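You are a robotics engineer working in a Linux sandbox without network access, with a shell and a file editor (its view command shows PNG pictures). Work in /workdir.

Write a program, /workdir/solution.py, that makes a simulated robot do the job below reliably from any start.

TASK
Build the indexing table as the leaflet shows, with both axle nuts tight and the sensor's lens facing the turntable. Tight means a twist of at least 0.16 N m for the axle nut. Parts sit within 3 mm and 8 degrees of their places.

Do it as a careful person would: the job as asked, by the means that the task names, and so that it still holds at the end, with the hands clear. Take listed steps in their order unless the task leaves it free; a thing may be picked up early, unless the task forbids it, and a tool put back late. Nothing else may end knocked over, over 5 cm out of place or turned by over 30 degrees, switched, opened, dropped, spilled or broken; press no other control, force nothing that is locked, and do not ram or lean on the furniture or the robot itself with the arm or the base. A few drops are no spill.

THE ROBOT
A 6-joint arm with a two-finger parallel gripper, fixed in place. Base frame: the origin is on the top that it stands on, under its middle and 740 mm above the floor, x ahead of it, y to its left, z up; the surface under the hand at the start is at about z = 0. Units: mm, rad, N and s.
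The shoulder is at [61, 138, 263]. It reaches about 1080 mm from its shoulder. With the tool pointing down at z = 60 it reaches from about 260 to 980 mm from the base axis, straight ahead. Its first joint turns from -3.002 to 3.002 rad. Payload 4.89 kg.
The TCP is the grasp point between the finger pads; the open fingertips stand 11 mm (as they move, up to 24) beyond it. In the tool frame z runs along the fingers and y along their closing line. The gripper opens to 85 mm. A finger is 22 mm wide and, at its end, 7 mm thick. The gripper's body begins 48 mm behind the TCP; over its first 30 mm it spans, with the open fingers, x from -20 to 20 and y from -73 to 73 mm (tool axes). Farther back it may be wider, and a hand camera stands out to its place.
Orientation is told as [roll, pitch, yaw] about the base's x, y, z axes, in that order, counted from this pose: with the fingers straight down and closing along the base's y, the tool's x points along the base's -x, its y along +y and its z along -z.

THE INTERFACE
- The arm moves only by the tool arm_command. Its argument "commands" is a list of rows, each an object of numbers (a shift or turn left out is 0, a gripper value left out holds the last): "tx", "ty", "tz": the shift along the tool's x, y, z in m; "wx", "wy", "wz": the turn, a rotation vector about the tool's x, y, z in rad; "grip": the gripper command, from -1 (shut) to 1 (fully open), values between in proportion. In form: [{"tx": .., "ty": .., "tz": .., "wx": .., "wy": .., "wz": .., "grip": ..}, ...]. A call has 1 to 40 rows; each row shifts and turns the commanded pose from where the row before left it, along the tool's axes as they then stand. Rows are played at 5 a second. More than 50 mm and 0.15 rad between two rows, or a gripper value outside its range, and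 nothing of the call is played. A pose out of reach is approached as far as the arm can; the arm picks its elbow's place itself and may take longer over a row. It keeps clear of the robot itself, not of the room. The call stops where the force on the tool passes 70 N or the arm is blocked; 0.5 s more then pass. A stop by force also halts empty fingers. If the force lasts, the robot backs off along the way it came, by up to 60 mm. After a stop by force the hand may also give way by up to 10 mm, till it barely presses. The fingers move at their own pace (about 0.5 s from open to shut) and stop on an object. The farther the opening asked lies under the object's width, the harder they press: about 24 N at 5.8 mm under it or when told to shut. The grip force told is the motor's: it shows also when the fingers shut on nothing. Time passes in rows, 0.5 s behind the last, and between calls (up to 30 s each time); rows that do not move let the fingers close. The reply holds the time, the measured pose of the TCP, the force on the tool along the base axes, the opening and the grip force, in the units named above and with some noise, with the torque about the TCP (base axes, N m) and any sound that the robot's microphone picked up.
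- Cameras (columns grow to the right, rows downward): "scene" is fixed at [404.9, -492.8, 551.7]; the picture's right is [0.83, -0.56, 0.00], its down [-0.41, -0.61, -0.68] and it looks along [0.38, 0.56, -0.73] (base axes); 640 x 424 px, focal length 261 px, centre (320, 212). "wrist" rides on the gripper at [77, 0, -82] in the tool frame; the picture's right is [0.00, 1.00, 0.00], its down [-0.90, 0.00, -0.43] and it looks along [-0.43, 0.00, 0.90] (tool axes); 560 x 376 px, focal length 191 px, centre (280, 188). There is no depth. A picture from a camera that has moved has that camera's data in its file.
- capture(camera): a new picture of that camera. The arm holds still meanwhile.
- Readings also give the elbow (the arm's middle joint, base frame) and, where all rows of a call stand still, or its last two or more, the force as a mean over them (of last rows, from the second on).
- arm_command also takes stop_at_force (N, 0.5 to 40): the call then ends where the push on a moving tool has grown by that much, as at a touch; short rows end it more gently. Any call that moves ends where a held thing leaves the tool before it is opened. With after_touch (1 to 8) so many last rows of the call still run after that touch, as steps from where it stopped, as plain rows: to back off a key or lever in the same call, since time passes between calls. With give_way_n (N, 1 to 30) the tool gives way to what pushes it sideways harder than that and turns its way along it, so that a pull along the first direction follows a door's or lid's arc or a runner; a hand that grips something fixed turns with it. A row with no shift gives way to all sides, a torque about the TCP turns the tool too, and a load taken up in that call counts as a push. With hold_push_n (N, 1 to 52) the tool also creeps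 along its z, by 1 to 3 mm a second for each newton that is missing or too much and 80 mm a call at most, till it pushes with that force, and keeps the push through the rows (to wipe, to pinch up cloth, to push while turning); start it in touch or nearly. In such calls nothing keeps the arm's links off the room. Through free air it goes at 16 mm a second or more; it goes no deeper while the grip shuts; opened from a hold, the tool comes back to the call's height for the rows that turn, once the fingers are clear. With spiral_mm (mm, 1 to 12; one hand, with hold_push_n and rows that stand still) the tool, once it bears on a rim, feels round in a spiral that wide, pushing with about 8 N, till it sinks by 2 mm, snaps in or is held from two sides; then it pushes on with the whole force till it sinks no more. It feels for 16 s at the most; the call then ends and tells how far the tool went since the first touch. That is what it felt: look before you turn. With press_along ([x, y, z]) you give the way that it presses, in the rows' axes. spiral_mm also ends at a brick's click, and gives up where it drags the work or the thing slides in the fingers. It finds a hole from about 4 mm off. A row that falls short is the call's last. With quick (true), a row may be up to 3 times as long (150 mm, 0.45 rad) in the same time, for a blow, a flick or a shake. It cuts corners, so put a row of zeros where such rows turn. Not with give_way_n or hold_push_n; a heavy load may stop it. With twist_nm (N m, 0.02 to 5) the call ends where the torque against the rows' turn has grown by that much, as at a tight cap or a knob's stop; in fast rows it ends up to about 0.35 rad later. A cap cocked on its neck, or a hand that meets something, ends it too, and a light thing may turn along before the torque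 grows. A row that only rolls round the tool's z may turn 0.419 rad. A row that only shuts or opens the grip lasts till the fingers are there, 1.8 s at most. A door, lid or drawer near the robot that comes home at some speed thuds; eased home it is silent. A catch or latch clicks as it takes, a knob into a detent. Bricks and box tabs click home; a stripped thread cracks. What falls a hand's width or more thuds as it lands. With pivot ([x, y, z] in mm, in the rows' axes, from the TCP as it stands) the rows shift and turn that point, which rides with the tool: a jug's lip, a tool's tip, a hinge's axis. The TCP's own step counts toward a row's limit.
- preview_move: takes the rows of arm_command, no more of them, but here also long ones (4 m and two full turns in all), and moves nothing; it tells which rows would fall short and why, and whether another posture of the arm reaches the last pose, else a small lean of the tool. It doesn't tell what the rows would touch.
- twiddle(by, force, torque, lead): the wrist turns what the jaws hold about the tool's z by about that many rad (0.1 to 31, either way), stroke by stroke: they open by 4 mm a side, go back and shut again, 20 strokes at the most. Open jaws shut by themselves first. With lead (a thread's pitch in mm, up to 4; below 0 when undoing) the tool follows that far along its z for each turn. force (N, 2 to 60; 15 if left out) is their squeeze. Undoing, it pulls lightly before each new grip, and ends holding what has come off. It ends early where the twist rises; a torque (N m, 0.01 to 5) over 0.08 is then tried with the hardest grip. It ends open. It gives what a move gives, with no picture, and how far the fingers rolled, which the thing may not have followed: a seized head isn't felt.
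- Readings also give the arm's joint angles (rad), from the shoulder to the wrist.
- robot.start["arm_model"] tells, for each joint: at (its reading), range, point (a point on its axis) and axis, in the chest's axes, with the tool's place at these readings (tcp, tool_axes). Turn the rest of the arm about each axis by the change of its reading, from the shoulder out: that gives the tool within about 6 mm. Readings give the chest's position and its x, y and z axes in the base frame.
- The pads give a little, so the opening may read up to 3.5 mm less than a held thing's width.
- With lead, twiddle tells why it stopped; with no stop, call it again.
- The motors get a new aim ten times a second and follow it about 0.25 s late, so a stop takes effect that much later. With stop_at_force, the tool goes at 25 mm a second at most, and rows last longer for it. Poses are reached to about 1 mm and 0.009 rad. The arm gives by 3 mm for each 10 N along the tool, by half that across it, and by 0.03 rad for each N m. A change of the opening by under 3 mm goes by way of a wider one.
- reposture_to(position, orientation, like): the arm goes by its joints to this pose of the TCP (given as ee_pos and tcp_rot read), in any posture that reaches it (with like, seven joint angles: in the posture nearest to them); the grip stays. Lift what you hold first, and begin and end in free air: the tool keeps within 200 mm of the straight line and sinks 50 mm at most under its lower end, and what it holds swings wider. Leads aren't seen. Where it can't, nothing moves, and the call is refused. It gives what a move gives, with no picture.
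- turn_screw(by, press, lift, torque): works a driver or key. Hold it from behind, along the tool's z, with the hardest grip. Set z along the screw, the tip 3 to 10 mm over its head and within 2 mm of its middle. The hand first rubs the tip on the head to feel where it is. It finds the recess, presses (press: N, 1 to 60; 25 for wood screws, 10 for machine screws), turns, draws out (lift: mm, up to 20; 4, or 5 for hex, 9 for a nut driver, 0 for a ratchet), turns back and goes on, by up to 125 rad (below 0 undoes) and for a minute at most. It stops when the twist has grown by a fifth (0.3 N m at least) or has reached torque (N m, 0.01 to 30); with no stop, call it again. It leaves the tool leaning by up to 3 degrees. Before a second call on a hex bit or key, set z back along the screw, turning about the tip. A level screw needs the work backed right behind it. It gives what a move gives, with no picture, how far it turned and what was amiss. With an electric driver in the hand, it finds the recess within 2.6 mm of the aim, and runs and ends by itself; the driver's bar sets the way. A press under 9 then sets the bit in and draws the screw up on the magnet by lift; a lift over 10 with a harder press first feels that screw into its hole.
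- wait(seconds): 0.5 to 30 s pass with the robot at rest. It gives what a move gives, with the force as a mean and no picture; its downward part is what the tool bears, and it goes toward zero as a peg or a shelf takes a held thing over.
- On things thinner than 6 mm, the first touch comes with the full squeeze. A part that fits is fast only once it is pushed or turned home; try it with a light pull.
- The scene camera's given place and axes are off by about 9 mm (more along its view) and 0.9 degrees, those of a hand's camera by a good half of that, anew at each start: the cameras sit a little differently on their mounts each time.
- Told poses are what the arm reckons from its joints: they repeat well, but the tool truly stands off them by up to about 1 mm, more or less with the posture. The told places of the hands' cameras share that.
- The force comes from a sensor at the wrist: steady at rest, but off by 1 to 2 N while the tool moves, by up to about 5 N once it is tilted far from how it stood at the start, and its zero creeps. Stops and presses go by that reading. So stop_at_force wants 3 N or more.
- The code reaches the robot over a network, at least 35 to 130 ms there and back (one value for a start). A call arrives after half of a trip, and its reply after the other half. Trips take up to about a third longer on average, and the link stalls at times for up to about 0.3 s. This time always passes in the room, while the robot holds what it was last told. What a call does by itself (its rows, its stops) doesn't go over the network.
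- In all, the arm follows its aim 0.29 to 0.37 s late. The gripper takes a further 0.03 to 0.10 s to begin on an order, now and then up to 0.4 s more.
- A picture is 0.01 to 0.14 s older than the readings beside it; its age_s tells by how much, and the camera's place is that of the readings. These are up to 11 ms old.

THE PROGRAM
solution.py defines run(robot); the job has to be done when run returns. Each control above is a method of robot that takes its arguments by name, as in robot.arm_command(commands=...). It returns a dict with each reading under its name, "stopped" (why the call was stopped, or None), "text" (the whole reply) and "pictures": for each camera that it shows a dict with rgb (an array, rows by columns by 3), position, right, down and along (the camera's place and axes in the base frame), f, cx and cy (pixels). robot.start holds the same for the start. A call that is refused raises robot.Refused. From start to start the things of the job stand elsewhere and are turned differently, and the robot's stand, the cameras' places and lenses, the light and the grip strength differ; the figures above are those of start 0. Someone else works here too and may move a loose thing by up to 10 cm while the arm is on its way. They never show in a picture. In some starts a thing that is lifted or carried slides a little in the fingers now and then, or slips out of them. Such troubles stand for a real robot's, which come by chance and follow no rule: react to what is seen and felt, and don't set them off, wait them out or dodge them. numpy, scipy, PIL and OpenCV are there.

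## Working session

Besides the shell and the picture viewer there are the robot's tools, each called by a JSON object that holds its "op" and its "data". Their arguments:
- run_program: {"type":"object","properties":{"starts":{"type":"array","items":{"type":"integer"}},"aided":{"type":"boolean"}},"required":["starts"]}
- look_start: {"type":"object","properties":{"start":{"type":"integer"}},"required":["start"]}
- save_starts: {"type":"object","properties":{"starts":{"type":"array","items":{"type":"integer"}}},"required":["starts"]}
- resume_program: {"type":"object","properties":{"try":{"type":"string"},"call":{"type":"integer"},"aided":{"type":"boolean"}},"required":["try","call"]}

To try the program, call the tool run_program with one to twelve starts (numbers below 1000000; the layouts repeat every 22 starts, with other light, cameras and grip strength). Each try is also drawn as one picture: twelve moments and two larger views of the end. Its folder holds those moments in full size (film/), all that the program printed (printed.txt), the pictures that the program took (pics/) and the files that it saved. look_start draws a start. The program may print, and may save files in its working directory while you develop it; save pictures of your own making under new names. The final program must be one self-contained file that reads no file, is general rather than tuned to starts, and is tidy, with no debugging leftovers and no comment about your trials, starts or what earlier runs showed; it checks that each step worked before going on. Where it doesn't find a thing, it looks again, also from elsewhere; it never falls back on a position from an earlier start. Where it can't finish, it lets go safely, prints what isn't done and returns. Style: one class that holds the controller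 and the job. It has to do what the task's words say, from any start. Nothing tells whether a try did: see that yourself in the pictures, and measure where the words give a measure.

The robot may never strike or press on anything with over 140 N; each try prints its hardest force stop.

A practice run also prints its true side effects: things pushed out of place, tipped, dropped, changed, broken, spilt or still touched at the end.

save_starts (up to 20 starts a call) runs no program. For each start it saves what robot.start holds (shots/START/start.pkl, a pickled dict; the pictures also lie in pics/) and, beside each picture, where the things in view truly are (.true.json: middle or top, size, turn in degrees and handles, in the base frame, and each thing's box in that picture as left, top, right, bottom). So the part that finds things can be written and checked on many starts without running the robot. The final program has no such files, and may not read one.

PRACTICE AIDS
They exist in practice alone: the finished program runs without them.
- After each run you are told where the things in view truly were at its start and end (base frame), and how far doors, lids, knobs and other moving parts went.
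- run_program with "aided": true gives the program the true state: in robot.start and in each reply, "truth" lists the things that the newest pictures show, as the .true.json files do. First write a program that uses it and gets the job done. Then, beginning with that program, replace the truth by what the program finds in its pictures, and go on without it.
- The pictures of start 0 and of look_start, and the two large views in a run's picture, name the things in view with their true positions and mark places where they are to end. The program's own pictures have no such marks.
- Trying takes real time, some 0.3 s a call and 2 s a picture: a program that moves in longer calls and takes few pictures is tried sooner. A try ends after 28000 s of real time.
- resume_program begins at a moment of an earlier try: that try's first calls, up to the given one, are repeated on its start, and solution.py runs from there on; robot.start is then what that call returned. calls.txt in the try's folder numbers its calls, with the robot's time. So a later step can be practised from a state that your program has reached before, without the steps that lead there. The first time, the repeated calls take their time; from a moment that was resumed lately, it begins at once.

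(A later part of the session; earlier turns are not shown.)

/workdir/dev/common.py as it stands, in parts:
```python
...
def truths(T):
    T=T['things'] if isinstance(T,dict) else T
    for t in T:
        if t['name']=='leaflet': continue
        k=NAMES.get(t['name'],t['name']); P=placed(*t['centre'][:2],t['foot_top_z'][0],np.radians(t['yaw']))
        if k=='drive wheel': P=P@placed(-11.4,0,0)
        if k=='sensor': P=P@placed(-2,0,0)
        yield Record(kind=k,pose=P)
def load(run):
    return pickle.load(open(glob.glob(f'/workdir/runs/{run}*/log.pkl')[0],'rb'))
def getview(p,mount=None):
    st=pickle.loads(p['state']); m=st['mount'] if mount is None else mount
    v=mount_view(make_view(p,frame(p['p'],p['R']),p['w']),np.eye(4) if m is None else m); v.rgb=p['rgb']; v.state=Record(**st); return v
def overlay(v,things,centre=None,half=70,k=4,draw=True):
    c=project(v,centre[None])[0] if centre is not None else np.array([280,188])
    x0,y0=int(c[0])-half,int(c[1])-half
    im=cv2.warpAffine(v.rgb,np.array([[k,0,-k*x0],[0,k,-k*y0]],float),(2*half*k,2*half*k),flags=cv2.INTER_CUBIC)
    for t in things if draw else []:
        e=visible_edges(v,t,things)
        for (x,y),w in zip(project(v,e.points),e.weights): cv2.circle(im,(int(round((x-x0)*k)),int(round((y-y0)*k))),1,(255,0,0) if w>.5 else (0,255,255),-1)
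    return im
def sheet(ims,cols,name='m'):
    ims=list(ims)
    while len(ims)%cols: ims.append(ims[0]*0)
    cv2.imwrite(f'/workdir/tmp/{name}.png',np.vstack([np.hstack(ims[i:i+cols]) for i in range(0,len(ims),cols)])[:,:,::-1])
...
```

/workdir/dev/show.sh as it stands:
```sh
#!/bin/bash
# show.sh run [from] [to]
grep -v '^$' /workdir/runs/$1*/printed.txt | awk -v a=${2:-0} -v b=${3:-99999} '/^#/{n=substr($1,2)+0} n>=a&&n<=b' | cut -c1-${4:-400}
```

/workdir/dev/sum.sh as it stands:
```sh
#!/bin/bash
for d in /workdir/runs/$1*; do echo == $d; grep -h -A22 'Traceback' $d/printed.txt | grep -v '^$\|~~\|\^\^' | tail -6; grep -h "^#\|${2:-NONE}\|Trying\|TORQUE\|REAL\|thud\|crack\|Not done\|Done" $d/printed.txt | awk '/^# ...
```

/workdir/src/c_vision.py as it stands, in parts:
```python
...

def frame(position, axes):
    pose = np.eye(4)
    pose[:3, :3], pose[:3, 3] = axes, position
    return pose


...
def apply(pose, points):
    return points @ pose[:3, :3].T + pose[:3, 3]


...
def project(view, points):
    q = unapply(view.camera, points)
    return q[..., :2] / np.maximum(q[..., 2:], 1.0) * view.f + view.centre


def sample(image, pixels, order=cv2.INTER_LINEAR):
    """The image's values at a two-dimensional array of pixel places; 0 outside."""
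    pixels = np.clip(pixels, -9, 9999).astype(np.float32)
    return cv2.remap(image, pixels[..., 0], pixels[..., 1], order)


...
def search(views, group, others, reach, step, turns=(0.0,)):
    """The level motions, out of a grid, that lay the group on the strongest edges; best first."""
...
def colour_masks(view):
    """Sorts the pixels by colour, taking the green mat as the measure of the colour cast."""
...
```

{"op": "run_program", "data": {"starts": [13,14,15,16,17,18,19,20,21], "aided": true}}

```text
start 13: the program ran to its end; ended at 851 s after 316 calls; force stops 0; side effects: none; picture: runs/016_start13/film.png
truly, at the start (base frame, mm): indexer base middle [480.0, 45.0, 45.0], turned 0.0 degrees; short spacer middle [828.0, -8.0, 5.0], turned 51.0 degrees; long spacer middle [742.0, -110.0, 9.0], turned 37.0 degrees; drive wheel middle [814.0, 109.0, 24.0], turned 26.0 degrees; star wheel middle [205.0, -87.0, 23.0], turned 17.0 degrees; turntable middle [219.0, 108.0, 10.0], turned 21.0 degrees; hand wheel middle [889.0, -123.0, 7.0], turned -29.0 degrees; workpiece nest middle [441.0, -92.0, 8.0], turned 69.0 degrees; workpiece nest middle [361.0, -165.0, 8.0], turned 150.0 degrees; workpiece nest middle [673.0, 34.0, 8.0], turned -79.0 degrees; workpiece nest middle [548.0, -160.0, 8.0], turned 69.0 degrees; optical sensor middle [463.0, 158.0, 14.0], turned 21.0 degrees; axle nut middle [642.0, -69.0, 7.0], turned -109.0 degrees; axle nut middle [586.0, -76.0, 7.0], turned 58.0 degrees
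truly, at the end (base frame, mm): indexer base middle [479.0, 45.0, 45.0], turned 0.0 degrees; drive wheel middle [581.0, 45.0, 46.0], turned 0.0 degrees; star wheel middle [470.0, 45.0, 52.0], turned 0.0 degrees; turntable middle [470.0, 45.0, 66.0], turned 1.0 degrees; hand wheel middle [570.0, 45.0, 63.0], turned -1.0 degrees; workpiece nest middle [469.0, 94.0, 70.0], turned 70.0 degrees; workpiece nest middle [420.0, 44.0, 70.0], turned -148.0 degrees; workpiece nest middle [520.0, 46.0, 70.0], turned 117.0 degrees; workpiece nest middle [472.0, -5.0, 70.0], turned 40.0 degrees; optical sensor middle [370.0, 45.0, 76.0], turned 0.0 degrees; axle nut middle [569.0, 45.0, 78.0], turned -147.0 degrees; axle nut middle [469.0, 45.0, 84.0], turned 79.0 degrees; leaflet middle [492.0, 355.0, 133.0], turned -2.0 degrees

start 14: the program ran to its end; ended at 852 s after 339 calls; force stops 0; side effects: none; picture: runs/016_start14/film.png
truly, at the start (base frame, mm): indexer base middle [480.0, -5.0, 45.0], turned 0.0 degrees; short spacer middle [711.0, -188.0, 5.0], turned -134.0 degrees; long spacer middle [618.0, -148.0, 9.0], turned -20.0 degrees; drive wheel middle [784.0, 66.0, 24.0], turned 76.0 degrees; star wheel middle [246.0, -101.0, 23.0], turned 31.0 degrees; turntable middle [220.0, 85.0, 10.0], turned 8.0 degrees; hand wheel middle [912.0, 40.0, 7.0], turned -150.0 degrees; workpiece nest middle [389.0, -137.0, 8.0], turned -169.0 degrees; workpiece nest middle [405.0, 133.0, 8.0], turned 38.0 degrees; workpiece nest middle [373.0, -223.0, 8.0], turned -90.0 degrees; workpiece nest middle [547.0, 118.0, 8.0], turned -180.0 degrees; optical sensor middle [654.0, 75.0, 14.0], turned 161.0 degrees; axle nut middle [517.0, -144.0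, 7.0], turned -68.0 degrees; axle nut middle [839.0, -194.0, 7.0], turned -165.0 degrees; leaflet middle [513.0, 297.0, 133.0], turned 2.0 degrees
truly, at the end (base frame, mm): indexer base middle [480.0, -5.0, 45.0], turned 0.0 degrees; drive wheel middle [581.0, -5.0, 46.0], turned 0.0 degrees; star wheel middle [470.0, -5.0, 52.0], turned 90.0 degrees; turntable middle [470.0, -5.0, 66.0], turned 0.0 degrees; hand wheel middle [570.0, -5.0, 63.0], turned -180.0 degrees; workpiece nest middle [470.0, -54.0, 70.0], turned 176.0 degrees; workpiece nest middle [470.0, 46.0, 70.0], turned -7.0 degrees; workpiece nest middle [420.0, -4.0, 70.0], turned -28.0 degrees; workpiece nest middle [520.0, -5.0, 70.0], turned 125.0 degrees; optical sensor middle [370.0, -5.0, 76.0], turned 1.0 degrees; axle nut middle [470.0, -5.0, 84.0], turned -43.0 degrees; axle nut middle [570.0, -5.0, 78.0], turned -153.0 degrees; leaflet middle [513.0, 297.0, 133.0], turned 2.0 degrees

start 15: the program ran to its end; ended at 850 s after 324 calls; force stops 0; side effects: none; picture: runs/016_start15/film.png
truly, at the start (base frame, mm): indexer base middle [200.0, 482.0, 45.0], turned 88.0 degrees; short spacer middle [320.0, 612.0, 5.0], turned 177.0 degrees; long spacer middle [408.0, 687.0, 9.0], turned -91.0 degrees; drive wheel middle [88.0, 737.0, 24.0], turned -81.0 degrees; star wheel middle [325.0, 227.0, 23.0], turned 93.0 degrees; turntable middle [134.0, 208.0, 10.0], turned 108.0 degrees; hand wheel middle [222.0, 912.0, 7.0], turned 154.0 degrees; workpiece nest middle [381.0, 548.0, 8.0], turned -116.0 degrees; workpiece nest middle [384.0, 409.0, 8.0], turned 99.0 degrees; workpiece nest middle [329.0, 680.0, 8.0], turned 8.0 degrees; workpiece nest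 middle [435.0, 327.0, 8.0], turned 107.0 degrees; optical sensor middle [30.0, 384.0, 14.0], turned 161.0 degrees; axle nut middle [270.0, 835.0, 7.0], turned 114.0 degrees; axle nut middle [338.0, 792.0, 7.0], turned 19.0 degrees; leaflet middle [-111.0, 549.0, 133.0], turned 88.0 degrees
truly, at the end (base frame, mm): indexer base middle [200.0, 482.0, 45.0], turned 88.0 degrees; drive wheel middle [203.0, 583.0, 46.0], turned 88.0 degrees; turntable middle [199.0, 472.0, 66.0], turned 179.0 degrees; hand wheel middle [202.0, 572.0, 63.0], turned 178.0 degrees; workpiece nest middle [199.0, 521.0, 70.0], turned -102.0 degrees; workpiece nest middle [149.0, 472.0, 70.0], turned 113.0 degrees; workpiece nest middle [249.0, 471.0, 70.0], turned -52.0 degrees; workpiece nest middle [198.0, 421.0, 70.0], turned -178.0 degrees; optical sensor middle [196.0, 372.0, 76.0], turned 88.0 degrees; axle nut middle [203.0, 572.0, 78.0], turned 114.0 degrees; axle nut middle [199.0, 472.0, 84.0], turned -39.0 degrees; leaflet middle [-111.0, 549.0, 133.0], turned 88.0 degrees

start 16: the program ran to its end; ended at 461 s after 264 calls; force stops 0; side effects: none; picture: runs/016_start16/film.png
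truly, at the start (base frame, mm): indexer base middle [200.0, 509.0, 45.0], turned 90.0 degrees; short spacer middle [136.0, 887.0, 5.0], turned -59.0 degrees; long spacer middle [300.0, 730.0, 9.0], turned 151.0 degrees; drive wheel middle [131.0, 751.0, 24.0], turned -119.0 degrees; star wheel middle [341.0, 253.0, 23.0], turned 91.0 degrees; turntable middle [123.0, 205.0, 10.0], turned 96.0 degrees; hand wheel middle [315.0, 898.0, 7.0], turned 103.0 degrees; workpiece nest middle [332.0, 380.0, 8.0], turned 162.0 degrees; workpiece nest middle [333.0, 575.0, 8.0], turned -39.0 degrees; workpiece nest middle [75.0, 536.0, 8.0], turned -65.0 degrees; workpiece nest middle [412.0, 543.0, 8.0], turned 102.0 degrees; optical sensor middle [208.0, 325.0, 14.0], turned -112.0 degrees; axle nut middle [400.0, 842.0, 7.0], turned 160.0 degrees; axle nut middle [383.0, 787.0, 7.0], turned 2.0 degrees
truly, at the end (base frame, mm): indexer base middle [200.0, 509.0, 45.0], turned 90.0 degrees; drive wheel middle [200.0, 611.0, 46.0], turned 89.0 degrees; star wheel middle [200.0, 499.0, 52.0], turned 90.0 degrees; turntable middle [130.0, 365.0, 47.0], turned 94.0 degrees; hand wheel middle [200.0, 599.0, 63.0], turned 89.0 degrees; workpiece nest middle [332.0, 380.0, 8.0], turned 162.0 degrees; workpiece nest middle [333.0, 575.0, 8.0], turned -39.0 degrees; workpiece nest middle [75.0, 536.0, 8.0], turned -65.0 degrees; workpiece nest middle [412.0, 543.0, 8.0], turned 102.0 degrees; optical sensor middle [208.0, 325.0, 14.0], turned -112.0 degrees; axle nut middle [400.0, 842.0, 7.0], turned 160.0 degrees; axle nut middle [383.0, 787.0, 7.0], turned 2.0 degrees; leaflet middle [-112.0, 464.0, 133.0], turned 89.0 degrees

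start 17: the program ran to its end; ended at 862 s after 337 calls; force stops 0; side effects: none; picture: runs/016_start17/film.png
truly, at the start (base frame, mm): indexer base middle [91.0, 490.0, 45.0], turned 90.0 degrees; short spacer middle [308.0, 634.0, 5.0], turned 0.0 degrees; long spacer middle [-32.0, 583.0, 9.0], turned -62.0 degrees; drive wheel middle [40.0, 778.0, 24.0], turned -72.0 degrees; star wheel middle [260.0, 192.0, 23.0], turned 84.0 degrees; turntable middle [40.0, 220.0, 10.0], turned 114.0 degrees; hand wheel middle [231.0, 848.0, 7.0], turned 105.0 degrees; workpiece nest middle [286.0, 305.0, 8.0], turned -174.0 degrees; workpiece nest middle [248.0, 401.0, 8.0], turned -98.0 degrees; workpiece nest middle [261.0, 701.0, 8.0], turned 78.0 degrees; workpiece nest middle [308.0, 516.0, 8.0], turned -91.0 degrees; optical sensor middle [-34.0, 410.0, 14.0], turned 101.0 degrees; axle nut middle [182.0, 762.0, 7.0], turned 47.0 degrees; axle nut middle [235.0, 538.0, 7.0], turned -145.0 degrees; leaflet middle [-186.0, 480.0, 133.0], turned 86.0 degrees
truly, at the end (base frame, mm): indexer base middle [91.0, 490.0, 45.0], turned 91.0 degrees; drive wheel middle [90.0, 591.0, 46.0], turned 91.0 degrees; star wheel middle [92.0, 480.0, 52.0], turned 91.0 degrees; turntable middle [91.0, 480.0, 66.0], turned 92.0 degrees; hand wheel middle [91.0, 580.0, 63.0], turned 91.0 degrees; workpiece nest middle [93.0, 430.0, 70.0], turned -142.0 degrees; workpiece nest middle [141.0, 482.0, 70.0], turned -96.0 degrees; workpiece nest middle [41.0, 478.0, 70.0], turned 20.0 degrees; workpiece nest middle [90.0, 530.0, 70.0], turned -29.0 degrees; optical sensor middle [92.0, 380.0, 76.0], turned 90.0 degrees; axle nut middle [90.0, 580.0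, 78.0], turned 53.0 degrees; axle nut middle [91.0, 480.0, 84.0], turned -124.0 degrees; leaflet middle [-186.0, 480.0, 133.0], turned 86.0 degrees

start 18: the program ran to its end; ended at 812 s after 309 calls; force stops 0; side effects: none; picture: runs/016_start18/film.png
truly, at the start (base frame, mm): indexer base middle [520.0, 82.0, 45.0], turned 5.0 degrees; short spacer middle [451.0, 232.0, 5.0], turned -50.0 degrees; long spacer middle [781.0, -43.0, 9.0], turned -94.0 degrees; drive wheel middle [832.0, 98.0, 24.0], turned -14.0 degrees; star wheel middle [250.0, -68.0, 23.0], turned 10.0 degrees; turntable middle [233.0, 162.0, 10.0], turned 23.0 degrees; hand wheel middle [721.0, -111.0, 7.0], turned 16.0 degrees; workpiece nest middle [380.0, -91.0, 8.0], turned 160.0 degrees; workpiece nest middle [632.0, -44.0, 8.0], turned -163.0 degrees; workpiece nest middle [533.0, -62.0, 8.0], turned 162.0 degrees; workpiece nest middle [621.0, -119.0, 8.0], turned -95.0 degrees; optical sensor middle [588.0, 238.0, 14.0], turned 38.0 degrees; axle nut middle [836.0, -52.0, 7.0], turned 79.0 degrees; axle nut middle [705.0, -11.0, 7.0], turned -60.0 degrees; leaflet middle [509.0, 389.0, 133.0], turned 4.0 degrees
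truly, at the end (base frame, mm): indexer base middle [520.0, 82.0, 45.0], turned 5.0 degrees; drive wheel middle [621.0, 92.0, 46.0], turned 5.0 degrees; star wheel middle [510.0, 82.0, 52.0], turned 5.0 degrees; turntable middle [510.0, 82.0, 66.0], turned 6.0 degrees; hand wheel middle [609.0, 90.0, 63.0], turned 95.0 degrees; workpiece nest middle [515.0, 33.0, 70.0], turned 136.0 degrees; workpiece nest middle [560.0, 87.0, 70.0], turned -127.0 degrees; workpiece nest middle [505.0, 132.0, 70.0], turned 153.0 degrees; workpiece nest middle [460.0, 77.0, 70.0], turned -13.0 degrees; optical sensor middle [410.0, 73.0, 76.0], turned 5.0 degrees; axle nut middle [609.0, 91.0, 78.0], turned 84.0 degrees; axle nut middle [510.0, 82.0, 84.0], turned -49.0 degrees; leaflet middle [509.0, 389.0, 133.0], turned 4.0 degrees

start 19: the program ran to its end; ended at 868 s after 325 calls; force stops 0; side effects: none; picture: runs/016_start19/film.png
truly, at the start (base frame, mm): indexer base middle [110.0, 488.0, 45.0], turned -86.0 degrees; short spacer middle [384.0, 859.0, 5.0], turned 176.0 degrees; long spacer middle [422.0, 741.0, 9.0], turned -23.0 degrees; drive wheel middle [166.0, 741.0, 24.0], turned 128.0 degrees; star wheel middle [311.0, 176.0, 23.0], turned 95.0 degrees; turntable middle [148.0, 184.0, 10.0], turned 94.0 degrees; hand wheel middle [396.0, 802.0, 7.0], turned -73.0 degrees; workpiece nest middle [435.0, 405.0, 8.0], turned 2.0 degrees; workpiece nest middle [308.0, 538.0, 8.0], turned 95.0 degrees; workpiece nest middle [322.0, 346.0, 8.0], turned -23.0 degrees; workpiece nest middle [396.0, 676.0, 8.0], turned -60.0 degrees; optical sensor middle [344.0, 453.0, 14.0], turned 131.0 degrees; axle nut middle [286.0, 854.0, 7.0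], turned 160.0 degrees; axle nut middle [327.0, 611.0, 7.0], turned 48.0 degrees
truly, at the end (base frame, mm): indexer base middle [110.0, 488.0, 45.0], turned -86.0 degrees; drive wheel middle [116.0, 387.0, 46.0], turned -87.0 degrees; turntable middle [109.0, 498.0, 66.0], turned 94.0 degrees; hand wheel middle [116.0, 398.0, 63.0], turned -86.0 degrees; workpiece nest middle [113.0, 449.0, 70.0], turned -99.0 degrees; workpiece nest middle [159.0, 502.0, 70.0], turned 70.0 degrees; workpiece nest middle [106.0, 548.0, 70.0], turned 26.0 degrees; workpiece nest middle [60.0, 495.0, 70.0], turned -70.0 degrees; optical sensor middle [103.0, 598.0, 76.0], turned -87.0 degrees; axle nut middle [116.0, 398.0, 78.0], turned 160.0 degrees; axle nut middle [109.0, 498.0, 84.0], turned 34.0 degrees; leaflet middle [-114.0, 446.0, 133.0], turned 88.0 degrees

start 20: the program ran to its end; ended at 912 s after 367 calls; force stops 0; side effects: none; picture: runs/016_start20/film.png
truly, at the start (base frame, mm): indexer base middle [479.0, 19.0, 45.0], turned 0.0 degrees; short spacer middle [764.0, -78.0, 5.0], turned -33.0 degrees; long spacer middle [467.0, -116.0, 9.0], turned -102.0 degrees; drive wheel middle [767.0, 142.0, 24.0], turned -92.0 degrees; star wheel middle [200.0, -114.0, 23.0], turned 22.0 degrees; turntable middle [199.0, 98.0, 10.0], turned 6.0 degrees; hand wheel middle [834.0, -14.0, 7.0], turned -51.0 degrees; workpiece nest middle [398.0, -131.0, 8.0], turned 179.0 degrees; workpiece nest middle [564.0, -122.0, 8.0], turned 62.0 degrees; workpiece nest middle [708.0, 9.0, 8.0], turned 98.0 degrees; workpiece nest middle [587.0, 152.0, 8.0], turned -154.0 degrees; optical sensor middle [660.0, 125.0, 14.0], turned -127.0 degrees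; axle nut middle [853.0, -94.0, 7.0], turned -110.0 degrees; axle nut middle [723.0, -152.0, 7.0], turned 96.0 degrees; leaflet middle [531.0, 343.0, 133.0], turned 2.0 degrees
truly, at the end (base frame, mm): indexer base middle [478.0, 19.0, 45.0], turned 0.0 degrees; drive wheel middle [580.0, 20.0, 46.0], turned 0.0 degrees; star wheel middle [469.0, 19.0, 52.0], turned 91.0 degrees; turntable middle [469.0, 19.0, 66.0], turned 1.0 degrees; hand wheel middle [569.0, 20.0, 63.0], turned -89.0 degrees; workpiece nest middle [469.0, 69.0, 70.0], turned 134.0 degrees; workpiece nest middle [469.0, -31.0, 70.0], turned 3.0 degrees; workpiece nest middle [419.0, 18.0, 70.0], turned 98.0 degrees; workpiece nest middle [519.0, 19.0, 70.0], turned -168.0 degrees; optical sensor middle [369.0, 18.0, 76.0], turned -1.0 degrees; axle nut middle [568.0, 20.0, 78.0], turned -98.0 degrees; axle nut middle [468.0, 19.0, 84.0], turned 106.0 degrees; leaflet middle [531.0, 343.0, 133.0], turned 2.0 degrees

start 21: the program ran to its end; ended at 906 s after 385 calls; force stops 0; side effects: none; picture: runs/016_start21/film.png
truly, at the start (base frame, mm): indexer base middle [488.0, 65.0, 45.0], turned 1.0 degrees; short spacer middle [636.0, -55.0, 5.0], turned -90.0 degrees; long spacer middle [662.0, 119.0, 9.0], turned 6.0 degrees; drive wheel middle [867.0, 220.0, 24.0], turned -162.0 degrees; star wheel middle [225.0, -45.0, 23.0], turned 24.0 degrees; turntable middle [212.0, 164.0, 10.0], turned 28.0 degrees; hand wheel middle [805.0, 39.0, 7.0], turned 65.0 degrees; workpiece nest middle [347.0, -105.0, 8.0], turned 176.0 degrees; workpiece nest middle [451.0, -78.0, 8.0], turned -161.0 degrees; workpiece nest middle [852.0, -64.0, 8.0], turned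 48.0 degrees; workpiece nest middle [729.0, -19.0, 8.0], turned 174.0 degrees; optical sensor middle [674.0, 72.0, 14.0], turned -96.0 degrees; axle nut middle [637.0, -122.0, 7.0], turned 46.0 degrees; axle nut middle [629.0, 227.0, 7.0], turned 39.0 degrees; leaflet middle [456.0, 399.0, 133.0], turned 1.0 degrees
truly, at the end (base frame, mm): indexer base middle [488.0, 65.0, 45.0], turned 1.0 degrees; drive wheel middle [589.0, 66.0, 45.0], turned 1.0 degrees; star wheel middle [478.0, 65.0, 52.0], turned 1.0 degrees; turntable middle [479.0, 65.0, 66.0], turned 1.0 degrees; hand wheel middle [578.0, 66.0, 63.0], turned 91.0 degrees; workpiece nest middle [478.0, 115.0, 70.0], turned -167.0 degrees; workpiece nest middle [529.0, 66.0, 70.0], turned -130.0 degrees; workpiece nest middle [428.0, 64.0, 70.0], turned 49.0 degrees; workpiece nest middle [480.0, 15.0, 70.0], turned 115.0 degrees; optical sensor middle [674.0, 72.0, 14.0], turned -96.0 degrees; axle nut middle [578.0, 66.0, 78.0], turned 126.0 degrees; axle nut middle [478.0, 65.0, 84.0], turned 25.0 degrees
```

```bash
cd /workdir; dev/sum.sh 016 | grep -v REAL | cut -c1-110; grep -c spiral_mm runs/016*/printed.txt | cut -d: -f2 | tr '\n' ' '
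```

```text
== /workdir/runs/016_start13
#182 TORQUE 0.26 -0.17651457912741025
#221 TORQUE 0.29 -0.7831645607368143
#315 Done: the indexing table is built.
== /workdir/runs/016_start14
#100 Trying again: the hand wheel is not between the fingers.
#103 Trying again: the hand wheel is no longer where it was.
#203 TORQUE 0.21000000000000002 -1.1998709516080959
#248 TORQUE 0.23 -0.5652751587959888
#338 Done: the indexing table is built.
== /workdir/runs/016_start15
#177 TORQUE 0.22 0.07745526149659462
#225 TORQUE 0.24000000000000002 0.3671930008684182
#323 Done: the indexing table is built.
== /workdir/runs/016_start16
#128 Trying again: the turntable has slipped out of the fingers.
#155 Trying again: the turntable is not to be seen.
#182 Trying again: the turntable is not to be seen.
#209 Trying again: the turntable is not to be seen.
#236 Trying again: the turntable is not to be seen.
#263 Not done: turntable, nut, nut, nest, nest, nest, nest, sensor, because the turntable is not to be seen.
== /workdir/runs/016_start17
#45 Trying again: the short spacer is not between the fingers.
#48 Trying again: the short spacer is no longer where it was.
#198 TORQUE 0.25 -0.08907538594682095
#240 TORQUE 0.25 -0.5657432104482252
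#336 Done: the indexing table is built.
== /workdir/runs/016_start18
#183 TORQUE 0.27 -0.6606110089422765
#219 TORQUE 0.26 -0.3126530806087474
#308 Done: the indexing table is built.
== /workdir/runs/016_start19
#186 TORQUE 0.21 1.0403004248568353
#230 TORQUE 0.22 -0.10986653144656462
#324 Done: the indexing table is built.
== /workdir/runs/016_start20
#67 Trying again: the drive wheel has slipped out of the fingers.
#145 Trying again: the turntable has slipped out of the fingers.
#146 Trying again: the arm did not get to its goal.
#221 TORQUE 0.19 -1.6649868597551962
#270 TORQUE 0.19999999999999998 -0.4134600051838213
#366 Done: the indexing table is built.
== /workdir/runs/016_start21
#177 TORQUE 0.29000000000000004 -0.432536423219759
#220 TORQUE 0.24 -0.8474039489607171
#314 Trying again: something is in the way of the fingers at the sensor.
#328 Trying again: something is in the way of the fingers at the sensor.
#342 Trying again: something is in the way of the fingers at the sensor.
#356 Trying again: something is in the way of the fingers at the sensor.
#370 Trying again: something is in the way of the fingers at the sensor.
#384 Not done: sensor, because something is in the way of the fingers at the sensor.
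4 0 1 1 2 0 5 1 1 
```

```bash
cd /workdir; dev/show.sh 016_start16 126 128 230; dev/show.sh 016_start20 66 67 230;  dev/show.sh 016_start20 138 147 230 | grep -v see_built; dev/show.sh 016_start21 301 305 230; cat > tmp/a.py <<'E'
exec(open('/workdir/dev/common.py').read())
ims=[]
L=load('016_start16'); i=[k for k,p in enumerate(L) if p['call']>128][0]; ims+=[L[i+2]['rgb'],L[i+6]['rgb']]; print([t for t in L[i+2]['truth'] if t['name']=='turntable'])
L=load('016_start20'); i=[k for k,p in enumerate(L) if p['call']>145][0]; ims+=[L[i-1]['rgb']]
L=load('016_start21'); i=[k for k,p in enumerate(L) if p['call']>301][0]; ims+=[L[i]['rgb']]
sheet(ims,2)
E
python tmp/a.py
```

```text
#126 t250 go<pick<fit_part n3  p[123.1, 207.4, 42.1] r[0.003, 0.363, 1.499] F[0.1, -0.3, -4.1] M0.0 w41.5 g22.5 
#127 t252 follow<pick<fit_part n3  p[141.7, 225.9, 41.0] r[0.003, 0.363, 1.499] F[-0.4, -0.9, -4.0] M0.04 w41.5 g22.4 
#128 t254 follow<travel<place n13  p[187.1, 427.4, 152.5] r[-0.002, 0.363, 1.433] F[-0.4, -1.9, -1.9] M0.01 w0.0 g18.9 stopped in row 10: the held thing left the tool; the commanded pose is
Trying again: the turntable has slipped out of the fingers.
#66 t128 go<pick<fit_part n5  p[767.1, 153.4, 66.2] r[0.0, 0.0, -0.826] F[0.6, 0.0, -2.2] M0.01 w32.0 g19.4 
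#67 t130 follow<travel<place n17  p[712.3, 106.4, 149.9] r[0.004, -0.002, -0.347] F[-0.4, 0.1, 0.4] M-0.03 w0.0 g15.8 stopped in row 8: the held thing left the tool; the commanded pose is 
Trying again: the drive wheel has slipped out of the fingers.
#138 PIC 42 look<pick<fit_part
    FIT pick turntable q0.80 n162 [198.93 97.92 -1.29 y6.3 t0.0] d[-0.11 -0.18  0.  ] dy0.2 TRUE [199.00 98.00 0.00 y6.0 t0.0] 0
#139 t262 follow<pick<fit_part n4  p[204.3, 99.8, 76.4] r[0.005, 0.542, 0.508] F[1.1, -0.3, 0.3] M-0.07 w57.6 g0.0 
#140 t265 go<pick<fit_part n13 {'stop_at_force': 7.0} p[204.4, 100.0, 31.5] r[0.005, 0.542, 0.508] F[1.1, -0.3, 0.3] M-0.05 w57.6 g0.1 
#141 PIC 43 look<pick<fit_part
    FIT pick turntable q0.80 n313 [199.08 97.73 -1.08 y5.7 t0.0] d[ 0.15 -0.19  0.22] dy-0.7 TRUE [199.00 98.00 0.00 y6.0 t0.0] 0
    FIT pick turntable q0.80 n149 [199.08 97.73 -1.08 y5.7 t0.0] d[ 0.15 -0.19  0.22] dy-0.7 TRUE [199.00 98.00 0.00 y6.0 t0.0] 0
#142 t267 grip<pick<fit_part n2  p[204.3, 100.1, 31.5] r[0.005, 0.542, 0.508] F[1.0, -0.7, 0.1] M-0.1 w41.6 g19.6 
#143 PIC 44 look<pick<fit_part
    FIT pick turntable q0.81 n128 [199.24 97.54 -1.08 y5.5 t0.0] d[ 0.16 -0.19 -0.  ] dy-0.2 TRUE [199.00 97.00 0.00 y6.0 t0.0] 0
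#144 t269 go<pick<fit_part n4  p[204.4, 99.7, 41.8] r[0.005, 0.542, 0.508] F[0.9, -0.3, -3.6] M-0.07 w41.6 g19.5 
#145 t270 follow<pick<fit_part n4  p[253.2, 88.0, 44.3] r[-0.007, 0.541, 0.501] F[1.9, 3.3, 7.9] M0.03 w37.2 g17.4 
Trying again: the turntable has slipped out of the fingers.
#146 t271 follow<travel<overview n19  p[252.6, 87.0, 66.5] r[-0.005, 0.542, 0.501] F[1.3, 0.2, -0.1] M-0.04 w0.0 g11.9 stopped in row 3: the held thing left the tool; the commanded pose is 
Trying again: the arm did not get to its goal.
#147 t276 follow<travel<overview n18  p[738.3, -33.7, 242.8] r[0.0, 0.295, -0.051] F[0.9, 0.0, 0.3] M-0.03 w0.0 g11.1 
#301 t779 follow<travel<pick n15  p[674.8, 72.2, 126.0] r[0.001, 0.061, -1.684] F[-0.3, -0.5, 0.6] M0.04 w57.7 g0.0 
#302 t781 grip<pick<fit_part n2  p[674.8, 72.2, 126.0] r[0.001, 0.061, -1.684] F[0.0, -0.2, 0.6] M0.05 w39.5 g0.1 
#303 PIC 72 look<pick<fit_part
    FIT pick sensor q0.87 n43 [674.16 73.29 -1.98 y-95.8 t0.0] d[-0.08 -0.2  -0.  ] dy0.7 TRUE [674.21 73.99 0.00 y-96.0 t0.0] 0
#304 t782 follow<pick<fit_part n4  p[673.2, 73.1, 79.6] r[0.0, 0.061, -1.674] F[0.1, -0.9, 0.7] M0.07 w39.5 g0.1 
#305 t784 go<pick<fit_part n12 {'stop_at_force': 7.0} p[672.9, 72.9, 61.1] r[-0.002, 0.06, -1.673] F[-0.4, -0.1, 1.2] M0.03 w39.5 g0.2 stopped in row 6: the force on the tool changed by as much as was aske
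[{'name': 'turntable', 'centre': [130.0, 365.0, 47.0], 'size': [150.0, 150.0, 20.0], 'yaw': 94.0, 'tilt': 31, 'foot_top_z': [-12.0, 106.0]}]
```

View /workdir/tmp/m.png

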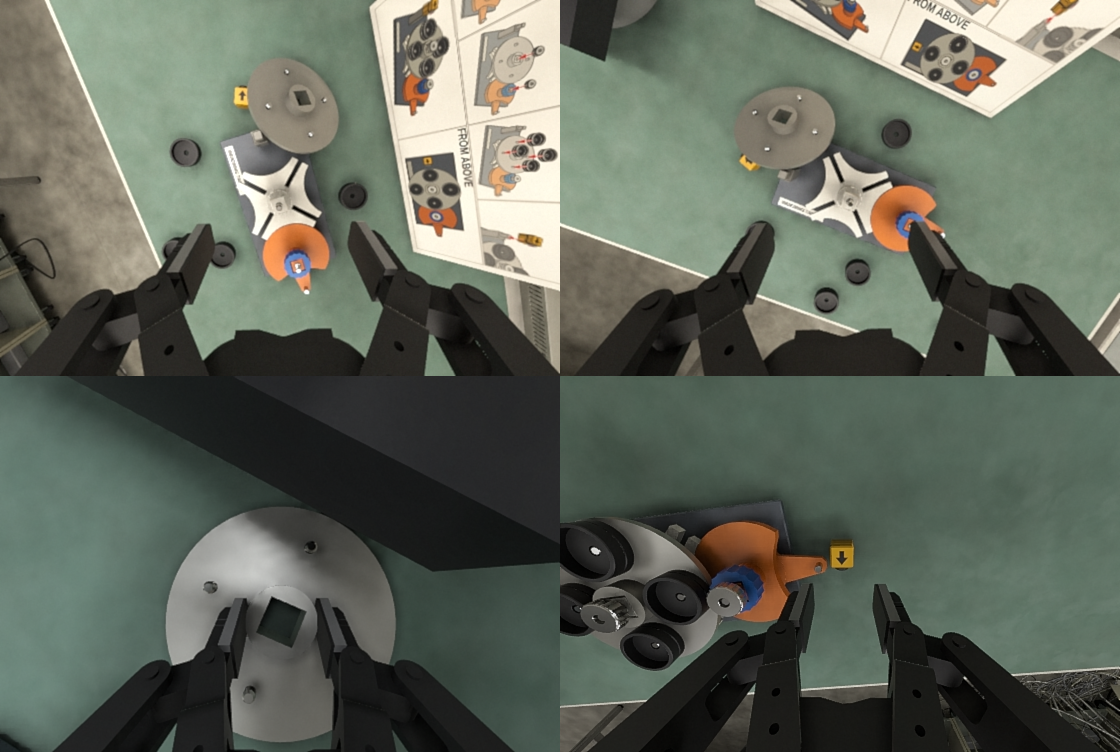

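```bash
cd /workdir; cat > dev/slides.sh <<'X'
#!/bin/bash
for d in /workdir/runs/$1*; do grep -h 'see_carried' $d/printed.txt | python3 -c "
import sys,re
for l in sys.stdin:
    m=re.search(r'see_carried (.*) q(\S+) n.* t(\S+)\] d\[(.*?)\] dy(\S+) (?:.*\] (\S+))?$',l)
    d=[float(x) for x in m[4].split()]
    if max(map(abs,d))>1.2 or float(m[3])>1 or float(m[6] or 0)>2 or float(m[2])<.45 or abs(float(m[5]))>1.5: print('$d'[14:],m[1],'q',m[2],'tilt',m[3],'true',m[6],'d',d,'dy',m[5])
"; grep -v '^$' $d/printed.txt | awk -v d=$d '/see_carried/{c=$3" "$4} /spiral_mm/{n=$1; getline; sub(/.*first touch/,""); print "   spiral",substr(d,15),n,c,substr($0,1,22)}'; done
X
chmod +x dev/slides.sh; dev/slides.sh 016; for d in runs/013* runs/014* runs/016*; do echo -n "${d:14}:$(grep -m1 -A0 'grip<pick.* g[1-9][0-9]' $d/printed.txt | sed 's/.* g//')"; done; dev/show.sh 016_start20 148 166 200 | grep 'DETECT\|follow<pick\|go<pick\|carried'
```

```text
   spiral 016_start13 #75 drive wheel : [-0.9, 0.4, 0.1] | s
   spiral 016_start13 #96 star wheel : [-0.2, -0.1, -7.9] |
   spiral 016_start13 #196 nut q0.90 : [-1.2, 0.1, 0.0] | s
   spiral 016_start13 #310 sensor q0.80 : [-0.8, -0.6, -14.5] 
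   spiral 016_start15 #318 sensor q0.89 : [0.6, 1.9, -15.9] | 
   spiral 016_start16 #90 star wheel : [0.3, -0.2, -0.5] | 
016_start17 hand wheel q 0.90 tilt 0.4 true 0 d [-0.11, 0.05, -4.28] dy -0.3
   spiral 016_start17 #65 short spacer : [-0.4, -1.3, -58.2] 
   spiral 016_start17 #108 star wheel : [0.6, -0.3, -0.1] | 
   spiral 016_start19 #75 drive wheel : [-0.2, -0.9, 0.0] | 
   spiral 016_start19 #135 turntable q0.89 : [-0.2, -0.7, -17.6] 
   spiral 016_start19 #154 nut q0.64 : [-0.8, -1.2, -0.6] |
   spiral 016_start19 #280 nest q0.84 : [0.0, -2.1, -1.7] | 
   spiral 016_start19 #319 sensor q0.86 : [0.3, -0.5, -14.5] |
016_start20 star wheel q 0.84 tilt 0.5 true 0 d [-0.13, -0.03, -2.87] dy 0.0
   spiral 016_start20 #110 star wheel : [0.1, 0.2, -0.2] | s
   spiral 016_start21 #94 star wheel : [0.3, 0.1, -0.3] | s
1:41.0 2:28.2 3:36.1 4:32.9 10:22.4 11:34.5 12:40.2 5:39.5 6:32.2 7:42.9 8:42.6 9:38.3 13:30.8 14:24.3 15:27.7 16:23.1 17:26.7 18:29.9 19:21.1 20:20.0 21:34.6     DETECT [('turntable', '[249.40 70.39 -1.15 y5.3 t0.0]')]
#159 t292 follow<pick<fit_part n4  p[251.9, 70.4, 76.9] r[-0.001, 0.422, 0.056] F[0.7, 0.2, 0.3] M0.0 w58.4 g0.1 
#160 t295 go<pick<fit_part n12 {'stop_at_force': 7.0} p[251.6, 70.4, 32.3] r[-0.001, 0.422, 0.056] F[0.9, -0.4, -0.2] M-0.03 w58.4 g0.1 
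#164 t299 go<pick<fit_part n5  p[251.6, 70.5, 57.2] r[-0.001, 0.422, 0.057] F[0.9, -0.2, -3.4] M-0.04 w42.0 g19.7 
    FIT see_carried turntable q0.88 n148 [469.04 19.50 108.06 y1.3 t0.1] d[ 0.01  0.01 -0.07] dy0.1 TRUE [469.00 19.00 109.00 y2.0 t0.0] 0
```

```bash
cd /workdir; cat > tmp/a.py <<'E'
exec(open('/workdir/dev/common.py').read())
best={}
for run in ('015_start0','015_start3','015_start4','015_start7'):
    L=load(run)
    for i,p in enumerate(L):
        if i<10: continue
        for t in p['truth']:
            if t['name'] in('leaflet','indexer base') or not(t['tilt']>50 or t['name'] in('short spacer','axle nut')): continue
            c=np.array(t['centre']); q=(c-p['position'])@np.c_[p['right'],p['down'],p['along']]
            if q[2]<50 or abs(q[0]/q[2])>1 or not -.8<q[1]/q[2]<.3: continue
            k=(t['name'],round(t['tilt']/30),run if t['tilt']>50 or run[-1] in '37' else '')
            if k not in best or np.linalg.norm(q)<best[k][0]: best[k]=(np.linalg.norm(q),run,i,p,c,t['tilt'])
ims=[]
for k in sorted(best):
    d,run,i,p,c,t=best[k]; im=overlay(getview(p),[],c,30,4); cv2.putText(im,f"{k[0][-6:]} {t} {run[-1]}/{i} {d:.0f}",(2,14),0,.45,(255,255,0)); ims.append(im)
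sheet(ims,5)
E
python tmp/a.py
```

```text
(no output)
```

View /workdir/tmp/m.png

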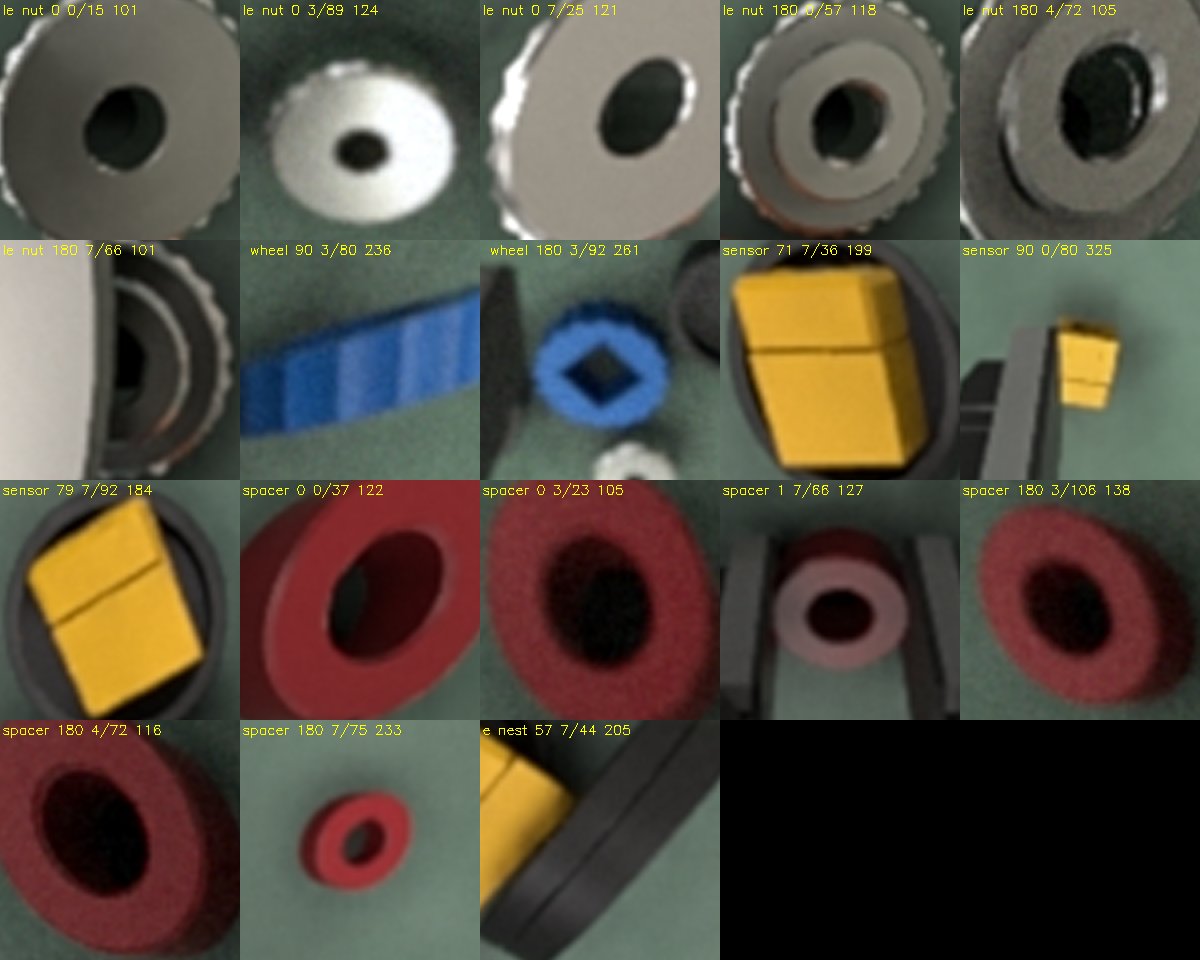

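```bash
cd /workdir; cp -r src tmp/src_016; cat > tmp/a.py <<'E'
exec(open('/workdir/dev/common.py').read())
for d in sorted(glob.glob('/workdir/runs/01[346]*'))[::2]:
    L=pickle.load(open(d+'/log.pkl','rb')); acc={}
    for p in L[:4]+L[-8:]:
        v=getview(p,pickle.loads(L[-1]['state'])['mount']); m=colour_masks(v); g=cv2.GaussianBlur(v.rgb[...,1].astype('float32'),(0,0),.9); mat=np.median(g[m['mat']&v.lit])
        for t in truths(p['truth']):
            if t.kind in('nest','turntable','nut'):
                r,z={'nest':(14,12),'turntable':(68,6),'nut':(9,14)}[t.kind]; a=np.pi/4+np.arange(4)*np.pi/2
                px=project(v,apply(t.pose,np.c_[r*np.cos(a),r*np.sin(a),a*0+z]))[None]; ok=sample(v.clear,px,0)>0
                acc.setdefault(t.kind,[]).extend(zip(sample(g,px)[ok]/mat,sample(m['grey'].astype('float32'),px)[ok]))
    print(d[-7:],{k:(np.percentile(np.array(a)[:,0],[5,50,95]).round(2).tolist(),float(np.mean(a,0)[1].round(1)).__round__(1)) for k,a in sorted(acc.items())})
E
python tmp/a.py
```

```text
_start1 {'nest': ([0.12, 0.37, 0.67], 1.0), 'nut': ([0.89, 1.13, 2.23], 0.6), 'turntable': ([0.95, 1.23, 1.49], 1.0)}
_start3 {'nest': ([0.2, 0.42, 0.75], 1.0), 'nut': ([1.12, 1.61, 2.17], 1.0), 'turntable': ([1.11, 1.48, 2.39], 1.0)}
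start10 {'nest': ([0.13, 0.38, 0.93], 0.9), 'nut': ([1.32, 1.4, 2.07], 1.0), 'turntable': ([1.04, 1.46, 1.96], 1.0)}
start12 {'nest': ([0.23, 0.39, 0.57], 1.0), 'nut': ([1.03, 1.31, 2.27], 1.0), 'turntable': ([1.1, 1.29, 1.68], 1.0)}
_start6 {'nest': ([0.15, 0.45, 0.82], 1.0), 'nut': ([1.08, 1.5, 1.9], 1.0), 'turntable': ([1.0, 1.42, 1.92], 1.0)}
_start8 {'nest': ([0.19, 0.47, 0.72], 1.0), 'nut': ([1.1, 1.4, 2.11], 1.0), 'turntable': ([0.98, 1.54, 1.91], 1.0)}
start13 {'nest': ([0.08, 0.46, 0.74], 1.0), 'nut': ([1.1, 1.53, 2.54], 1.0), 'turntable': ([0.97, 1.58, 2.17], 1.0)}
start15 {'nest': ([0.16, 0.49, 0.88], 0.9), 'nut': ([1.04, 1.37, 1.62], 1.0), 'turntable': ([1.03, 1.44, 1.71], 1.0)}
start17 {'nest': ([0.12, 0.42, 0.8], 1.0), 'nut': ([0.78, 1.36, 1.85], 1.0), 'turntable': ([0.97, 1.51, 1.85], 1.0)}
start19 {'nest': ([0.15, 0.36, 0.7], 1.0), 'nut': ([0.85, 1.25, 1.75], 1.0), 'turntable': ([0.84, 1.27, 1.65], 1.0)}
start21 {'nest': ([0.22, 0.4, 0.58], 1.0), 'nut': ([0.72, 1.09, 1.29], 1.0), 'turntable': ([1.08, 1.26, 1.53], 1.0)}
```

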